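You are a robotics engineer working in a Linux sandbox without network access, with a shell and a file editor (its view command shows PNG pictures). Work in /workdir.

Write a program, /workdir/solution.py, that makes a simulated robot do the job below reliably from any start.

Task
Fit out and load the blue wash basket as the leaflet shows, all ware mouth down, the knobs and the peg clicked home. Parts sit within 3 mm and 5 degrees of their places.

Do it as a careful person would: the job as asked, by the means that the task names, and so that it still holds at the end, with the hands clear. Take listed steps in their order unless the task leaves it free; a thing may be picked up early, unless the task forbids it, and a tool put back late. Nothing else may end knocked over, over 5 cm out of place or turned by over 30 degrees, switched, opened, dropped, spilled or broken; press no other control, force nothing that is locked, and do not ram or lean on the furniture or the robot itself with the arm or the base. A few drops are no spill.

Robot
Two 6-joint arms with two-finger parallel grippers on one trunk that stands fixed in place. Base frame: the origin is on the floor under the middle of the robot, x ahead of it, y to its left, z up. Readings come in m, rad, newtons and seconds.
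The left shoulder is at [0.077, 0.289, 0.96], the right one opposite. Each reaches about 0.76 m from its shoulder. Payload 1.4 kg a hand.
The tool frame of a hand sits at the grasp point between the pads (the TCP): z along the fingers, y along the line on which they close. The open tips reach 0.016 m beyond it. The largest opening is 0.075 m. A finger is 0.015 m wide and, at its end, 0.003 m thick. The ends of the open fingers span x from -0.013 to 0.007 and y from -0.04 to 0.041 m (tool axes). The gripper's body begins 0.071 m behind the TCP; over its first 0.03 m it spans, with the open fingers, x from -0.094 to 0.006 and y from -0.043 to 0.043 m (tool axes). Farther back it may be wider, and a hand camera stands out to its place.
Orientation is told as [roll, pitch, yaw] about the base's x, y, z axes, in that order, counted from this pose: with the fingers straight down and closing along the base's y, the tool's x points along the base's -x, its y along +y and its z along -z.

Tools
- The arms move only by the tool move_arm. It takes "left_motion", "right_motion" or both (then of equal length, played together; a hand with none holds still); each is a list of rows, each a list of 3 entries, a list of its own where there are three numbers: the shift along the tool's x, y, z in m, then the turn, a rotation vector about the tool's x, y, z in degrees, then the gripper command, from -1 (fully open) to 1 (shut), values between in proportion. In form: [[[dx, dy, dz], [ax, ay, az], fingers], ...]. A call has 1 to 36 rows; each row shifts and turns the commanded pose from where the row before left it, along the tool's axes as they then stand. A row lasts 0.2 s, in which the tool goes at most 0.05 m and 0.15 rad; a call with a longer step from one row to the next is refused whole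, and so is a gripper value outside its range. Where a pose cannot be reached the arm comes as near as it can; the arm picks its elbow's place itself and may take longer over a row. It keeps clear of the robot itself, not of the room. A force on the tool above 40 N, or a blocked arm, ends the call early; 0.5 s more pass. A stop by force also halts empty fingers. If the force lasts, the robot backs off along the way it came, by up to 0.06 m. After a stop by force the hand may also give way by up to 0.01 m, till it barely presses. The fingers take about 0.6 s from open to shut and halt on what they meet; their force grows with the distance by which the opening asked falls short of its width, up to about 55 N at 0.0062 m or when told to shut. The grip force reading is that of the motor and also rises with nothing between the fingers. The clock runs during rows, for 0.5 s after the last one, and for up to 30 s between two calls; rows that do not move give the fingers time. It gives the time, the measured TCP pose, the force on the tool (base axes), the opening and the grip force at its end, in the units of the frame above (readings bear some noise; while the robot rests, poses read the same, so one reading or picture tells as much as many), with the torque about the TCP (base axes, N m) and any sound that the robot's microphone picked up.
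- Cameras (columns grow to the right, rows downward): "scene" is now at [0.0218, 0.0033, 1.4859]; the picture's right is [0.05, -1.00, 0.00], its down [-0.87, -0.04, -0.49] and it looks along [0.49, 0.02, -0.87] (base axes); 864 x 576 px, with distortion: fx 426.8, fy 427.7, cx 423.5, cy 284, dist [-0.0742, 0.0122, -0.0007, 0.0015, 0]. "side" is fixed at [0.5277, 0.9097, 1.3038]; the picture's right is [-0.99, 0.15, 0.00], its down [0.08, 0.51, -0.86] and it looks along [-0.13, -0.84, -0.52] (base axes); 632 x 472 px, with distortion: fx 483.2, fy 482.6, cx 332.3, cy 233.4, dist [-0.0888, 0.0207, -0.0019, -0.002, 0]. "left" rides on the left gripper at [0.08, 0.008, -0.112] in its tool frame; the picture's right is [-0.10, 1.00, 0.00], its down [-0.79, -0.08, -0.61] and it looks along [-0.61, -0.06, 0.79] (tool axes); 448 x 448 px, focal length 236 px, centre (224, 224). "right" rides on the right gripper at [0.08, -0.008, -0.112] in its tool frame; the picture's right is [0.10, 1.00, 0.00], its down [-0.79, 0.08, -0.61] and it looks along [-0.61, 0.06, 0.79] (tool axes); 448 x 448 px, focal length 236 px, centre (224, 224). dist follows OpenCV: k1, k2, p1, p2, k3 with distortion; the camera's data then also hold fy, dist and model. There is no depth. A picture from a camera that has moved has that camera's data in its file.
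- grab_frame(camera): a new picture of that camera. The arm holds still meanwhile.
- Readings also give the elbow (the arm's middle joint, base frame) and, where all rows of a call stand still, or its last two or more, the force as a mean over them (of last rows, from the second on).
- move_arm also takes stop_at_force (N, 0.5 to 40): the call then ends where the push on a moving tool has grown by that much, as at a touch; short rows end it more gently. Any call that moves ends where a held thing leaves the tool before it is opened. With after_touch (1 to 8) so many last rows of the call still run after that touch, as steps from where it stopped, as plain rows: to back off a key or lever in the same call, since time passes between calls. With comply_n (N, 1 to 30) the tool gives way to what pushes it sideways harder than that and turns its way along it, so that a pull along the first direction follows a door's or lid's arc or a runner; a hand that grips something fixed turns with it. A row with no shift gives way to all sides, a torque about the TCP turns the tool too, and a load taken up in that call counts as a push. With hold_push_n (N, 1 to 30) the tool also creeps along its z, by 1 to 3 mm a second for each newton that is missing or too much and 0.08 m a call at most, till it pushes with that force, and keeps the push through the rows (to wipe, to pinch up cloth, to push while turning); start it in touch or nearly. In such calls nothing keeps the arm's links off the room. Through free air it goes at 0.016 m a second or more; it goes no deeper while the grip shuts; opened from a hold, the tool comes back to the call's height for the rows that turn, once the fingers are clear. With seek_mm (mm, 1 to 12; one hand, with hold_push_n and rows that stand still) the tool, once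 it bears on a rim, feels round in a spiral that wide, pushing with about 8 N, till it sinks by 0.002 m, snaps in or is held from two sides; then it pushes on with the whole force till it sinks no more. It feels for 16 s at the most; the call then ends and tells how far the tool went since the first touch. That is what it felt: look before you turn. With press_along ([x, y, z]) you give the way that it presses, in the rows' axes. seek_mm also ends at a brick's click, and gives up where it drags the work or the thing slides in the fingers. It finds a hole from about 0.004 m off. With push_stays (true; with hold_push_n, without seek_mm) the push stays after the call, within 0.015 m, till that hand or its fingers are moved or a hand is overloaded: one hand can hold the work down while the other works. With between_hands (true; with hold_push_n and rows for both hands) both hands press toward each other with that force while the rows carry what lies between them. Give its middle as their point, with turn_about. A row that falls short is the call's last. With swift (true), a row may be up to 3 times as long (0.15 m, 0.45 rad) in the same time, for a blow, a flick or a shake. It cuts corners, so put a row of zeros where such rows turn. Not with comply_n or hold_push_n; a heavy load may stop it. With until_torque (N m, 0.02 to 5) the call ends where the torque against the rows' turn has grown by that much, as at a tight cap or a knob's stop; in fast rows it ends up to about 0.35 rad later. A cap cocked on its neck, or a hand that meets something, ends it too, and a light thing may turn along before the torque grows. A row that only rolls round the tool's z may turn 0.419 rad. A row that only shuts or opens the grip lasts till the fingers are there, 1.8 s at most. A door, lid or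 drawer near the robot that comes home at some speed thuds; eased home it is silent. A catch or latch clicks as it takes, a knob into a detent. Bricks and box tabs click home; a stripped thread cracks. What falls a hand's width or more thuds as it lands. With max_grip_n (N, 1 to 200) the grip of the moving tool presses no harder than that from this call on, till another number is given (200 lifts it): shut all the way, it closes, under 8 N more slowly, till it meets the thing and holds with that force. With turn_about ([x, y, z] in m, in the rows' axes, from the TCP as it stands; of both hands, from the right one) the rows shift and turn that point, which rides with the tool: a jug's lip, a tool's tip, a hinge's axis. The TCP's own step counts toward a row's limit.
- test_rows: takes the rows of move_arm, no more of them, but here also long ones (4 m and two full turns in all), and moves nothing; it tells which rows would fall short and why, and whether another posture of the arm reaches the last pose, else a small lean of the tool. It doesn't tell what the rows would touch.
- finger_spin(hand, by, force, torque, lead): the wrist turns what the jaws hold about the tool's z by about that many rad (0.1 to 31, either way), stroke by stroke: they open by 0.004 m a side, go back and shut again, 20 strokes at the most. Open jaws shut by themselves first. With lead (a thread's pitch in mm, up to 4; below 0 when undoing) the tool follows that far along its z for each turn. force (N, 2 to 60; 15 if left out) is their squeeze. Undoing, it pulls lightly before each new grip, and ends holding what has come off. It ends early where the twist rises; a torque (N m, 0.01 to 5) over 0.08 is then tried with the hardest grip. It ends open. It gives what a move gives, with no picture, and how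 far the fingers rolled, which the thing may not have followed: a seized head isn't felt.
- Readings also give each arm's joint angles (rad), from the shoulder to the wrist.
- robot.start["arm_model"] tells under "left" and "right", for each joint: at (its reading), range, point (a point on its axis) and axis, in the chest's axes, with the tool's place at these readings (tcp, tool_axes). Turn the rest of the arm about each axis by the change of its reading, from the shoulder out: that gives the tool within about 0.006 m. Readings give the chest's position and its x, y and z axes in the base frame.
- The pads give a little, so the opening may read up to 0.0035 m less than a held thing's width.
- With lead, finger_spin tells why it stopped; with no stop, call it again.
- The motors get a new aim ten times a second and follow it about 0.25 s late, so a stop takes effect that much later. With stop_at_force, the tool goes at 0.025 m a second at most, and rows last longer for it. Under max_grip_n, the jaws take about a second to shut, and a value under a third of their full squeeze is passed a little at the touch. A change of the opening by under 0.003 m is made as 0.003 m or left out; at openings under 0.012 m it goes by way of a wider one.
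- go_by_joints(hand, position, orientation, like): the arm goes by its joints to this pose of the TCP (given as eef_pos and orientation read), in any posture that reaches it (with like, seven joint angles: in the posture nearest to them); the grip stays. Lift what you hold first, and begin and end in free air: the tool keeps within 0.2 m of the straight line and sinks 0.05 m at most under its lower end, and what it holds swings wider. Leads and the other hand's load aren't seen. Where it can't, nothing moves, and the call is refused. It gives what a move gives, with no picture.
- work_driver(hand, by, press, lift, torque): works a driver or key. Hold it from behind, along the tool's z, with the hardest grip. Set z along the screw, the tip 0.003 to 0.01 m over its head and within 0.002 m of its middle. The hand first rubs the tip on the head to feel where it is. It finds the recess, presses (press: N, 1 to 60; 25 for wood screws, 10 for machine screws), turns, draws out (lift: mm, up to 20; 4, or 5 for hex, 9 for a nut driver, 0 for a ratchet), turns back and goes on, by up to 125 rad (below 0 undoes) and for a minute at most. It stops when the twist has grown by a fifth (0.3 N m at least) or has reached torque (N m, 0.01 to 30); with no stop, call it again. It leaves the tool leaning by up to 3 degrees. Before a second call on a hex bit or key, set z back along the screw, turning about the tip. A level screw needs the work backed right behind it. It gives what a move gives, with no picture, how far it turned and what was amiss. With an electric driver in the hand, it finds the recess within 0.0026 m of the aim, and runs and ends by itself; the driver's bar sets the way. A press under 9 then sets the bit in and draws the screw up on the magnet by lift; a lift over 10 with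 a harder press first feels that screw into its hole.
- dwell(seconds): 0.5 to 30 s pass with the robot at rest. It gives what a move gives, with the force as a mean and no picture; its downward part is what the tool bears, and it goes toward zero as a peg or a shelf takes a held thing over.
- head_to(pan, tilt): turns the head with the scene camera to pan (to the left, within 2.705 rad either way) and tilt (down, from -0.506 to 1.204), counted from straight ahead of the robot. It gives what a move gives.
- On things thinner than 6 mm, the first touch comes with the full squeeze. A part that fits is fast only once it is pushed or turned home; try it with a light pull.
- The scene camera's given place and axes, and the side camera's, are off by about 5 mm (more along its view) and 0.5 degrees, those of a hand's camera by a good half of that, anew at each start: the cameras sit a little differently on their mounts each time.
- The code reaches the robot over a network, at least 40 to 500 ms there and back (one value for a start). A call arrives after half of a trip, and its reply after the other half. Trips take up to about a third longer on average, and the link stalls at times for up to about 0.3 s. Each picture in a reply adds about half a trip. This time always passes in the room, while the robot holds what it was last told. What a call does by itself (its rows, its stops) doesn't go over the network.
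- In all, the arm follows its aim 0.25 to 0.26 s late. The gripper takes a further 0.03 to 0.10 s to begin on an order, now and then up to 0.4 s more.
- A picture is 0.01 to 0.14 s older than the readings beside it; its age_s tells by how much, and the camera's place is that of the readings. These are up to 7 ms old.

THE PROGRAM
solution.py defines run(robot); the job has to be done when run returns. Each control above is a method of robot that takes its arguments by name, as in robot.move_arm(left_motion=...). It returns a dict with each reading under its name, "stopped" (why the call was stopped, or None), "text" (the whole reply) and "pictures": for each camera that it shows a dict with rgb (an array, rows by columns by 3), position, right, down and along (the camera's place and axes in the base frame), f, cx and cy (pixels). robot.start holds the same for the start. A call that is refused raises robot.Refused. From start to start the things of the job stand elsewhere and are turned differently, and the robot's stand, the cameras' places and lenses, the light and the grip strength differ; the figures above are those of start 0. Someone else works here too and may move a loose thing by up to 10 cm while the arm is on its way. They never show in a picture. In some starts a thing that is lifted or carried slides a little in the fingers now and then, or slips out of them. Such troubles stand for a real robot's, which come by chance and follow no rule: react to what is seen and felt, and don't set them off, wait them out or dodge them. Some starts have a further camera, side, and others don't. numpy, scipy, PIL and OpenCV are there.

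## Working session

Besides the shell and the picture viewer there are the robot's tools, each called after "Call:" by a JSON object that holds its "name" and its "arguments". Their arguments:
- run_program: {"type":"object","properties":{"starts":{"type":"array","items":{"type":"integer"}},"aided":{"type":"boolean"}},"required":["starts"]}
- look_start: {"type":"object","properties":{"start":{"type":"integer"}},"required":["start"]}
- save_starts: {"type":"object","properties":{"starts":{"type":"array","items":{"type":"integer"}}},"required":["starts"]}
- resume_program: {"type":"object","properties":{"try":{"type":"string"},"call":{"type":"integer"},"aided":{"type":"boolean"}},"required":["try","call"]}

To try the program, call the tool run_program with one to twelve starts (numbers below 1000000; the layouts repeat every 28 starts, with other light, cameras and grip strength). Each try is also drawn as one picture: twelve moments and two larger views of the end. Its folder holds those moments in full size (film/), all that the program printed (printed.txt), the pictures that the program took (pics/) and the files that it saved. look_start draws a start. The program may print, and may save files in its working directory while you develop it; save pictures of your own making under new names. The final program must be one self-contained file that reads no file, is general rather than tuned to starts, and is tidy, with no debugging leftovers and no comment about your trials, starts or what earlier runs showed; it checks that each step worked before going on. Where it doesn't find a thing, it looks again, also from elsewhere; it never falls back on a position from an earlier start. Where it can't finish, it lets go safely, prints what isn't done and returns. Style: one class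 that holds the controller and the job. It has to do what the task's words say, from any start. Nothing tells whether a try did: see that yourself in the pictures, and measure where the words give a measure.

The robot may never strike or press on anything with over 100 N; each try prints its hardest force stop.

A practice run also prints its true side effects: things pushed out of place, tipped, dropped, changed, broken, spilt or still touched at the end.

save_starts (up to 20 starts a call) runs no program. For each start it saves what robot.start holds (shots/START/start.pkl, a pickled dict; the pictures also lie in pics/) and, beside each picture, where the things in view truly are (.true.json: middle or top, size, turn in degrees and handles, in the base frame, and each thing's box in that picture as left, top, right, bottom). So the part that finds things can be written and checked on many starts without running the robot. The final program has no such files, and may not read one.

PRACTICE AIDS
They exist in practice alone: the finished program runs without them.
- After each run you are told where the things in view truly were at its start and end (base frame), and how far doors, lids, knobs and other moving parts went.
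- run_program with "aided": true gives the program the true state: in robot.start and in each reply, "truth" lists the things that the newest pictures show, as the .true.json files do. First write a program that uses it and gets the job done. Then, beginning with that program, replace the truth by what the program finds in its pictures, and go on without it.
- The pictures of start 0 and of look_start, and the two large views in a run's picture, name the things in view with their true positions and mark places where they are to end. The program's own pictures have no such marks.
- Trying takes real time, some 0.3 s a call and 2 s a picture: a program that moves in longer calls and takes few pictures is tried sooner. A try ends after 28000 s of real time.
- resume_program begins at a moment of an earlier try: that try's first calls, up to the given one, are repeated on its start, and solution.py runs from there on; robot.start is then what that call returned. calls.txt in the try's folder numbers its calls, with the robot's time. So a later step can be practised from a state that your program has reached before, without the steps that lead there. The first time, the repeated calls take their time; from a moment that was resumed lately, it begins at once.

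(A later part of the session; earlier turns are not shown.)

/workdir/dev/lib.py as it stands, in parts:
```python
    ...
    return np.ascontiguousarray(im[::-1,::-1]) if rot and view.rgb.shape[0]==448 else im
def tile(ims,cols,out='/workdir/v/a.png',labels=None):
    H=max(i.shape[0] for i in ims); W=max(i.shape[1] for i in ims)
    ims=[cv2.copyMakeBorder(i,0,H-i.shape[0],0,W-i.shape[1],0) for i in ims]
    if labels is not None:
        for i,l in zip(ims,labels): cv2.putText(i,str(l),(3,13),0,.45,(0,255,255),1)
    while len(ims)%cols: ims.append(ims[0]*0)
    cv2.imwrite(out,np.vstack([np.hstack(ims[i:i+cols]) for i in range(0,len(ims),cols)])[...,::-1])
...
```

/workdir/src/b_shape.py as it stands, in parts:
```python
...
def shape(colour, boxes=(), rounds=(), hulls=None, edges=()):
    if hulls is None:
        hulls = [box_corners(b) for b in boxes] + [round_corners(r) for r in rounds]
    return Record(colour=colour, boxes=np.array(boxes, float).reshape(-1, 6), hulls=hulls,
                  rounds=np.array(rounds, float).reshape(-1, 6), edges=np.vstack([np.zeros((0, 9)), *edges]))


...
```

```bash
cd /workdir; grep -v '   g \|   B \|   P ' runs/012_start2/printed.txt | cut -c1-150; awk -F'|' '$1>=38 && $1<=75' runs/012_start2/printed.txt | cut -c1-120
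```

```text
4|9 survey True [507 139 740] ax[  0   0 100] 177 17
4|9    grid [640 494 762] ax[ -1  -1 100]
4|9    knob [ 405 -124  758] ax[  0   0 100]
4|9    knob [412 -13 750] ax[  0   0 100]
4|9    peg [ 415 -202  758] ax[   0    0 -100]
14|39 calibrate left True [-0.1 -0.2  0.7 -0.3  1.1 -1.7] [2.7 2.4 0.3] [-2.8 -1.5  5.9]
26|63 drag True 23 [454 138 740] ax[  0   0 100] -92 goal [452 140 740] ax[  0   0 100]
37|89 calibrate right True [-0.6  0.3  0.2  3.5 -0.4  4.9] [15.6  3.3 -1. ] [-0.1 -1.7  0.7]
37|89 PLAN lower divider [426 500 759] ax[  1  -1 100] left tilt -0 w3 cost 1 -> place [486 137 766] ax[  0   0 100] t0
49|110  pick True open 2.6 F 24
167|242  put True
168|242 CHECK lower divider True [ 0.4  0.4 -0.6] turn 1.4
168|242 PLAN lower divider [461 500 759] ax[  0   0 100] left tilt -0 w3 cost 1 -> place [422 137 766] ax[  0   0 100] t0
180|264  pick True open 2.6 F 23
236|332  put True
237|332 CHECK lower divider True [0.  0.2 0.1] turn 0.7
237|332 PLAN upper divider [496 500 759] ax[  0  -1 100] left tilt -0 w3 cost 3 -> place [454 169 766] ax[  0   0 100] t0
243|346  pick False open 14.5 F 0
243|346 PLAN upper divider [481 494 778] ax[  3   2 100] left tilt -0 w3 cost 3 -> place [454 169 766] ax[  0   0 100] t0
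251|356  pick True open 2.3 F 24
268|381  put True
269|381 CHECK upper divider True [-0.8  0.2  1.7] turn 0.3
269|381 PLAN upper divider [531 500 759] ax[ -2  -1 100] left tilt -0 w3 cost 4 -> place [453 106 766] ax[  0   0 100] t0
274|391  pick False open 14.2 F 0
274|391 PLAN upper divider [515 494 780] ax[ -4   4 100] left tilt -0 w3 cost 3 -> place [453 106 766] ax[  0   0 100] t0
281|400  pick True open 2.3 F 18
309|438  put True
310|438 CHECK upper divider False [1.2 0.  4.7] turn 2.2
310|438 PLAN upper divider [454 103 771] ax[ -3  -3 100] left tilt -0 w3 cost 5 -> place [454 105 766] ax[  0   0 100] t0
321|451  pick True open 2.3 F 28
335|469  put True
336|469 CHECK upper divider False [1.5 1.1 3.6] turn 1.8
336|469 PLAN upper divider [454 103 770] ax[ -3  -1 100] left tilt -0 w3 cost 4 -> place [453 104 766] ax[  0   0 100] t0
347|482  pick True open 2.3 F 24
361|499  put True
362|499 CHECK upper divider False [ 1.1 -0.4  2.5] turn 2.7
362|499 PLAN upper divider [453 104 769] ax[ -5   1 100] left tilt -10 w3 cost 5 -> place [453 105 766] ax[  0   0 100] t0
370|509  pick True open 2.6 F 23
381|523  put True
382|523 CHECK upper divider True [ 0.8  0.2 -0.3] turn 1.1
382|523 PLAN sauce pot [495 -71 772] ax[  1   0 100] left tilt 25 w42 cost 3 -> place [519 200 778] ax[  0   0 100] t6
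393|545  pick True open 43.2 F 14
410|568  put True
411|568 CHECK sauce pot False [2.2 2.1 0.6] turn 0.2
411|568 PLAN sauce pot [522 197 779] ax[  0   0 100] left tilt 10 w42 cost 2 -> place [520 200 778] ax[  0   0 100] t2
421|583  pick True open 42.9 F 9
436|602  put True
437|602 CHECK sauce pot False [1.6 2.1 2.7] turn 1.4
437|602 PLAN sauce pot [523 198 781] ax[  1  -2 100] left tilt 10 w42 cost 2 -> place [521 200 778] ax[  0   0 100] t2
445|615  pick True open 40.6 F 14
458|633  put True
459|633 CHECK sauce pot False [-0.8  3.3  0.1] turn 0.5
459|633 PLAN sauce pot [524 202 779] ax[  1  -1 100] left tilt 10 w42 cost 3 -> place [521 202 778] ax[  0   0 100] t2
467|649  pick True open 41.9 F 14
487|675  put True
488|675 CHECK sauce pot True [-0.8  1.8  0.2] turn 0.6
488|675 PLAN sauce pot [ 579 -155  771] ax[  0   0 100] right tilt 36 w42 cost 4 -> place [519 137 778] ax[  0   0 100] t2
499|697  pick True open 40.9 F 14
517|720  put True
518|720 CHECK sauce pot False [-2.2  3.6  0.7] turn 0.1
518|720 PLAN sauce pot [522 137 779] ax[  0   0 100] left tilt 10 w42 cost 3 -> place [518 135 778] ax[  0   0 100] t2
527|743  pick True open 41.9 F 14
543|762  put True
544|762 CHECK sauce pot False [1.4 1.9 0.5] turn 0.2
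544|762 PLAN sauce pot [521 133 779] ax[  0   0 100] left tilt 10 w42 cost 3 -> place [519 134 778] ax[  0   0 100] t1
553|775  pick True open 41.6 F 14
570|795  put True
571|795 CHECK sauce pot False [1.3 1.9 0.4] turn 0.4
571|795 PLAN sauce pot [520 133 779] ax[  1   0 100] left tilt 10 w42 cost 3 -> place [519 134 778] ax[  0   0 100] t1
579|806  pick True open 40.6 F 13
601|832  put True
602|832 CHECK sauce pot False [0.9 2.3 0.4] turn 0.3
602|832 PLAN sauce pot [521 133 779] ax[  0   0 100] left tilt 10 w42 cost 3 -> place [518 134 778] ax[  0   0 100] t1
610|844  pick True open 40.9 F 10
624|861  put True
625|861 CHECK sauce pot False [1.1 2.2 2.4] turn 2.1
625|861 PLAN sauce pot [521 133 781] ax[  2  -3 100] left tilt 10 w42 cost 3 -> place [518 134 778] ax[  0   0 100] t1
633|874  pick True open 41.6 F 14
653|897  put True
654|897 CHECK sauce pot True [1.5 1.1 0.5] turn 0.5
654|897 PLAN sauce pot [ 663 -239  771] ax[  0  -1 100] right tilt 31 w42 cost 3 -> place [516  69 778] ax[  0   0 100] t1
666|922  pick True open 42.9 F 12
684|946  put True
685|946 CHECK sauce pot False [-2.1  1.6  0.6] turn 0.1
685|946 PLAN sauce pot [517  72 779] ax[  0   0 100] left tilt 18 w42 cost 4 -> place [515  70 778] ax[  0   0 100] t1
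694|967  pick True open 43.2 F 14
710|989  put True
711|989 CHECK sauce pot False [-0.1  2.6  0.3] turn 0.5
711|989 PLAN sauce pot [518  70 779] ax[  1  -1 100] left tilt 18 w42 cost 3 -> place [515  70 778] ax[  0   0 100] t1
719|1004  pick True open 41.9 F 13
741|1032  put True
742|1032 CHECK sauce pot False [-1.6  4.6  0.4] turn 0.5
Not done: 1 x peg
Not done: 1 x sauce pot
Not done: 3 x tasting cup
Not done: 3 x milk pot
Not done: 1 x grid
Not done: 2 x knob
cpu 82 calls 743
41|100    P lower table True 0.92 n182 [-14.7  -5.4   5.1][ 1.9  4.5 -0.3]
42|102     g True [ 0.3 -1.  -0.6][0.1 0.1 0.3] z90.5 [0.5 0.5 0. ]
43|102    P lower table True 0.97 n286 [-0.2 -0.9  1.2][-0.  -1.8 -0.1]
44|104     g True [ 2.3 -0.6  0. ][ 0.1 -0.1 -0.3] z64.4 [ 0.3 -0.4 -0.3]
45|104     g True [-0.1 -0.8 -1.6][ 0.   0.1 -0.1] z62.8 [ 1.  -0.5 -0.9]
46|106     g True [0.9 0.6 0.4][-0.  -0.1 -0. ] z42.8 [-0.4  0.2  0.8]
48|110     g True [-1.3 -0.8 -1.1][-0.   0.1  0. ] z91.2 [ 0.2  0.3 -1.3]
49|110    P lower left True 0.93 n170 [ 0.6  0.5 -0. ][-0.7 -2.1 -0. ]
49|110  pick True open 2.6 F 24
52|120    P lower left True 0.81 n144 [-0.1  0.1  0.4][ 0.5 -0.1 -0.1]
52|120    B True 0.69 0.72 n729 [-0.4  0.7  0.2][ 0.  -0.1  0. ]
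53|122     g True [-0.2  0.1  0.2][ 0.3  0.1 -0.2] z88.9 [-0.2 -0.8  0. ]
54|122    P lower left True 0.81 n142 [-0.  -0.   0.3][ 0.2 -0.  -0. ]
54|122    B True 0.70 0.74 n720 [ 0.2 -0.1 -0.2][-0.  -0.1  0.1]
55|123     g True [-0.3  1.1 -0.9][0.  0.1 0.2] z84.4 [ 0.9  0.1 -0.6]
56|124     g True [-0.5  1.1 -0.1][ 0.1  0.2 -0. ] z85.3 [-1.9  0.1  0.8]
57|125     g True [ 1.2 -0.5  0.1][-0.2 -0.1  0.2] z85.5 [-1.7  0.5  0.6]
58|126     g True [-0.2  0.3 -0.7][-0.   0.2 -0.2] z84.6 [ 2.8 -0.9 -1. ]
59|128     g True [ 1.4 -0.3  6.8][-0.  -0.5 -0. ] z79.2 [-0.1  0.2  4.9]
60|128    P lower left True 0.81 n142 [-0.  -0.   0.1][ 0.1 -0.  -0. ]
60|128    B True 0.70 0.73 n680 [-0.2  0.3  0.6][ 0.  -0.   0.1]
61|130     g True [-1.9  0.1 -2.8][-0.   0.7 -0. ] z87.3 [-0.4  0.5 -1.4]
62|131     g True [ 1.4  0.7 -0.7][ 0. -0.  0.] z87.4 [0.8 0.2 0.5]
63|132     g True [ 0.  -0.1 -1.6][-0.2  0.2  0.2] z86.6 [ 0.8  0.2 -0.9]
64|132    P lower left True 0.82 n145 [0.  0.  0.2][0.1 0.  0. ]
64|132    B True 0.68 0.70 n704 [-0.2  0.2 -1. ][ 0.1 -0.  -0. ]
65|133     g True [-0.7  0.1 -1.3][ 0.1  0.1 -0.1] z83.6 [ 0.6 -0.6  0. ]
66|134     g True [-1.  -0.3  0.4][-0.   0.3 -0.1] z85.3 [-0.1  0.4 -0.7]
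67|135     g True [ 0.8 -0.2  0.4][-0.  -0.2 -0.2] z85.3 [ 1.  -0.2 -0.1]
68|136     g True [ 0.2 -0.2  1.2][-0.1 -0.1  0.2] z86.1 [-1.8  1.1  0.3]
69|138     g True [1.9 2.2 6.4][ 0.6 -0.6  0.1] z78.4 [-0.2 -1.3  4.3]
70|138    P lower left True 0.83 n145 [-0.  -0.2  0.1][-0.4  0.   0. ]
70|138    B True 0.65 0.63 n631 [ 0.8 -0.1  0.9][ 0.   0.  -0.1]
71|139     g True [-1.9  0.9 -4. ][ 0.3  0.4 -0.2] z85.9 [ 0.3  0.5 -0.2]
72|140     g True [ 1.3 -1.4  0.6][-0.2 -0.2 -0.2] z88.5 [ 1.4 -0.4  0. ]
73|142     g True [ 0.1 -0.1 -0.1][-0.  -0.2  0.1] z87.9 [-0.3 -0.3 -0.1]
74|142    P lower left True 0.82 n146 [0.  0.2 0.2][ 0.1  0.  -0. ]
74|142    B True 0.68 0.72 n706 [-1.  -0.7 -0.6][-0.1  0.   0.1]
75|143     g True [-0.7  0.7 -0.5][ 0.1  0.  -0. ] z84.3 [-1.4  0.2  0.4]
```

```bash
cd /workdir; cat > dev/ov.py <<'E'
import sys,glob,cv2,numpy as np
run,cols,sc=sys.argv[1],int(sys.argv[2]),float(sys.argv[3]); ims=[]
for n in sys.argv[4:]:
    n,*crop=n.split(':'); tag=n[-1] if n[-1] in 'PB' else ''; n=int(n.rstrip('PB'))
    f=sorted(glob.glob(f'/workdir/runs/{run}/o{n:04d}_{tag}*.jpg'))[::-1]; im=cv2.imread(f[0])
    if crop: x,y,w,h=map(int,crop[0].split(',')); im=im[y:y+h,x:x+w]
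    im=cv2.resize(im,None,fx=sc,fy=sc,interpolation=cv2.INTER_AREA); cv2.putText(im,str(n),(3,14),0,.5,(0,255,255),1); ims.append(im)
H=max(i.shape[0] for i in ims); W=max(i.shape[1] for i in ims); ims=[cv2.copyMakeBorder(i,0,H-i.shape[0],0,W-i.shape[1],0) for i in ims]
while len(ims)%cols: ims.append(ims[0]*0)
cv2.imwrite('/workdir/v/a.png',np.vstack([np.hstack(ims[i:i+cols]) for i in range(0,len(ims),cols)]))
E
python3 dev/ov.py 012_start2 2 0.85 41 60 243 721; awk -F'|' '$1>=155 && $1<=168 || $1>=238 && $1<=245 || $1>=284 && $1<=310' runs/012_start2/printed.txt | cut -c1-120
```

```text
155|227     g True [0.1 0.  0.7][-0.  -0.1 -0. ] z83.5 [-0.5  1.1  0.7]
156|229     g True [-2.   0.7  8. ][0.2 0.2 0.1] z77.8 [-1.5  1.2  2.9]
157|229    P lower left True 0.77 n110 [0.4 0.3 0.3][ 0.8 -1.9 -0.2]
157|229    B True 0.67 0.71 n627 [0.8 0.6 1. ][0.1 0.  0. ]
158|231     g True [-0.8  0.4 -2.2][ 0.3  0.3 -0. ] z85.0 [-1.9  0.5  0.5]
159|232     g True [-1.6 -0.2 -1.9][0.4 0.4 0.1] z80.3 [ 0.8 -0.5  3.2]
160|233     g True [-1.3  0.4 -1.3][ 0.2  0.2 -0. ] z80.9 [ 0.4 -0.7  0.4]
161|234     g True [0.1 0.2 1.6][0.1 0.1 0. ] z83.8 [ 0.2 -0.4 -0.3]
162|236     g True [ 2.5 -0.   2.5][ 0.  -0.6 -0.2] z71.7 [-0.4 -1.3 -0.1]
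163|236    P lower left True 0.75 n110 [0.  0.1 0.1][ 0.7 -0.2  0.2]
163|236    B True 0.65 0.69 n618 [ 0.  -0.1 -0.5][-0. -0. -0.]
164|238     g True [ 0.2 -0.3  6.4][-0.1 -0.2  0.1] z41.2 [-0.1 -0.6  4.3]
167|242     g True [ 0.3 -0.1 -0.2][ 0.   0.1 -0. ] z91.6 [-0.6  1.  -1.1]
167|242  put True
168|242    B True 0.62 0.64 n642 [-0.4 -0.1 -0.7][-0.  -0.  -0.1]
168|242    P lower basket True 0.95 n257 [ 0.4 -0.4 -0.6][-1.3  0.5  0. ]
168|242 CHECK lower divider True [ 0.4  0.4 -0.6] turn 1.4
168|242 PLAN lower divider [461 500 759] ax[  0   0 100] left tilt -0 w3 cost 1 -> place [422 137 766] ax[  0   0 100] t
241|344    P upper table True 0.97 n233 [-15.   -5.6  19.1][-2.   3.4  0.1]
242|346     g True [1.7 0.9 1.7][ 0.6 -0.5 -0. ] z108.1 [-0.2  0.4  0. ]
243|346    P upper table True 0.96 n360 [-0.6 -0.2 -0. ][ 0.2 -1.8  0. ]
243|346  pick False open 14.5 F 0
243|346 PLAN upper divider [481 494 778] ax[  3   2 100] left tilt -0 w3 cost 3 -> place [454 169 766] ax[  0   0 100] t
245|348    P upper table True 0.95 n338 [1.1 0.4 0.9][ 0.3 -1.8 -0. ]
284|408     g True [0.5 2.  4.7][ 0.  -0.3 -0.3] z92.9 [ 1.4 -0.8  1.8]
285|409     g True [0.6 0.5 4.1][-0.1 -0.2 -0.2] z92.3 [-1.3  1.1  1.9]
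286|410     g True [0.6 0.1 3.8][-0.2 -0.2  0. ] z92.0 [0.  0.2 6.1]
287|410    P upper left True 0.72 n159 [-0.3  0.   1.2][-0.2  0.2 -0.1]
287|410    B True 0.57 0.68 n466 [0.2 1.2 0.3][0.  0.  0.1]
288|412     g True [0.7 0.8 7.6][ 0.  -0.1 -0. ] z91.6 [1.  0.4 8.5]
289|413     g True [0.4 0.5 7.4][-0.  -0.1  0. ] z91.3 [ 0.3 -0.2  7.7]
290|414     g True [0.4 0.5 7.5][-0.1 -0.2  0. ] z91.5 [1.5 0.  9.4]
291|415     g True [0.2 0.4 7.3][-0.1 -0.3  0. ] z91.2 [0.5 1.1 9.7]
292|417     g True [-0.  -0.1 19.2][-0.4 -0.7  0.1] z90.1 [-0.2  1.4 15. ]
293|417    P upper left True 0.86 n205 [-0.  -0.2 -0.7][-0. -0.  0.]
293|417    B True 0.56 0.67 n445 [ 0.4 -0.1  1.4][-0.  -0.1 -0. ]
294|419     g True [0.9 0.1 3.4][ 0.  -0.2 -0.2] z93.1 [-1.1  0.6  4.8]
295|420     g True [ 0.8 -0.5  4.9][-0.1 -0.3 -0.1] z92.6 [-0.3  0.4 10. ]
296|421     g True [ 0.8 -0.2  4.7][-0.1 -0.2 -0. ] z92.4 [ 0.   0.  10.2]
297|422     g True [ 0.7 -0.2  4.5][-0.2 -0.2 -0. ] z92.2 [ 0.9 -0.4 11.4]
298|424     g True [0.8 0.1 4.4][-0.1 -0.3  0.1] z92.1 [ 1.6 -0.6 12.2]
299|424    P upper left True 0.88 n208 [ 0.  -0.  -0.5][-0.1  0.1  0. ]
299|424    B True 0.57 0.68 n476 [-0.2 -0.9 -0.3][-0.1 -0.  -0. ]
300|425     g True [ 0.6 -0.4  6.2][-0.2 -0.3 -0.1] z91.4 [-0.3 -0.4 11.2]
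301|426     g True [ -2.2  -0.9 -11.3][-0.2  0.7  0.4] z73.9 [-1.4 -0.3  7.7]
302|428     g True [-2.1 -0.9 -8.7][-0.2  0.6  0.3] z76.5 [ 1.7 -1.1 -1. ]
303|429     g True [-1.2 -0.7 -7. ][-0.2  0.5  0.2] z78.2 [-0.2  0.6 -0.5]
304|430     g True [-0.6 -1.   3.8][-0.3  0.3  0.1] z76.0 [-0.1  0.  10.5]
305|430    P upper left True 0.93 n183 [0.8 0.  0.3][-0.1 -0.1 -0.2]
305|430    B True 0.49 0.66 n371 [-0.7 -0.3 -0.4][ 0.   0.1 -0. ]
306|433     g True [-2.4 -1.  31.4][-0.8  0.   0.1] z69.3 [-1.  -1.2 20.2]
309|438     g True [ 1.8 -0.  -3. ][ 0.  -0.6 -0. ] z119.5 [ 0.3 -0.5 -0.2]
309|438  put True
310|438    B True 0.57 0.69 n525 [ 0.4  1.  -1.6][ 0. -0.  0.]
310|438    P upper basket True 0.90 n174 [-0.  -1.2  4.7][ 1.5 -1.6 -0.1]
310|438 CHECK upper divider False [1.2 0.  4.7] turn 2.2
310|438 PLAN upper divider [454 103 771] ax[ -3  -3 100] left tilt -0 w3 cost 5 -> place [454 105 766] ax[  0   0 100] t
```

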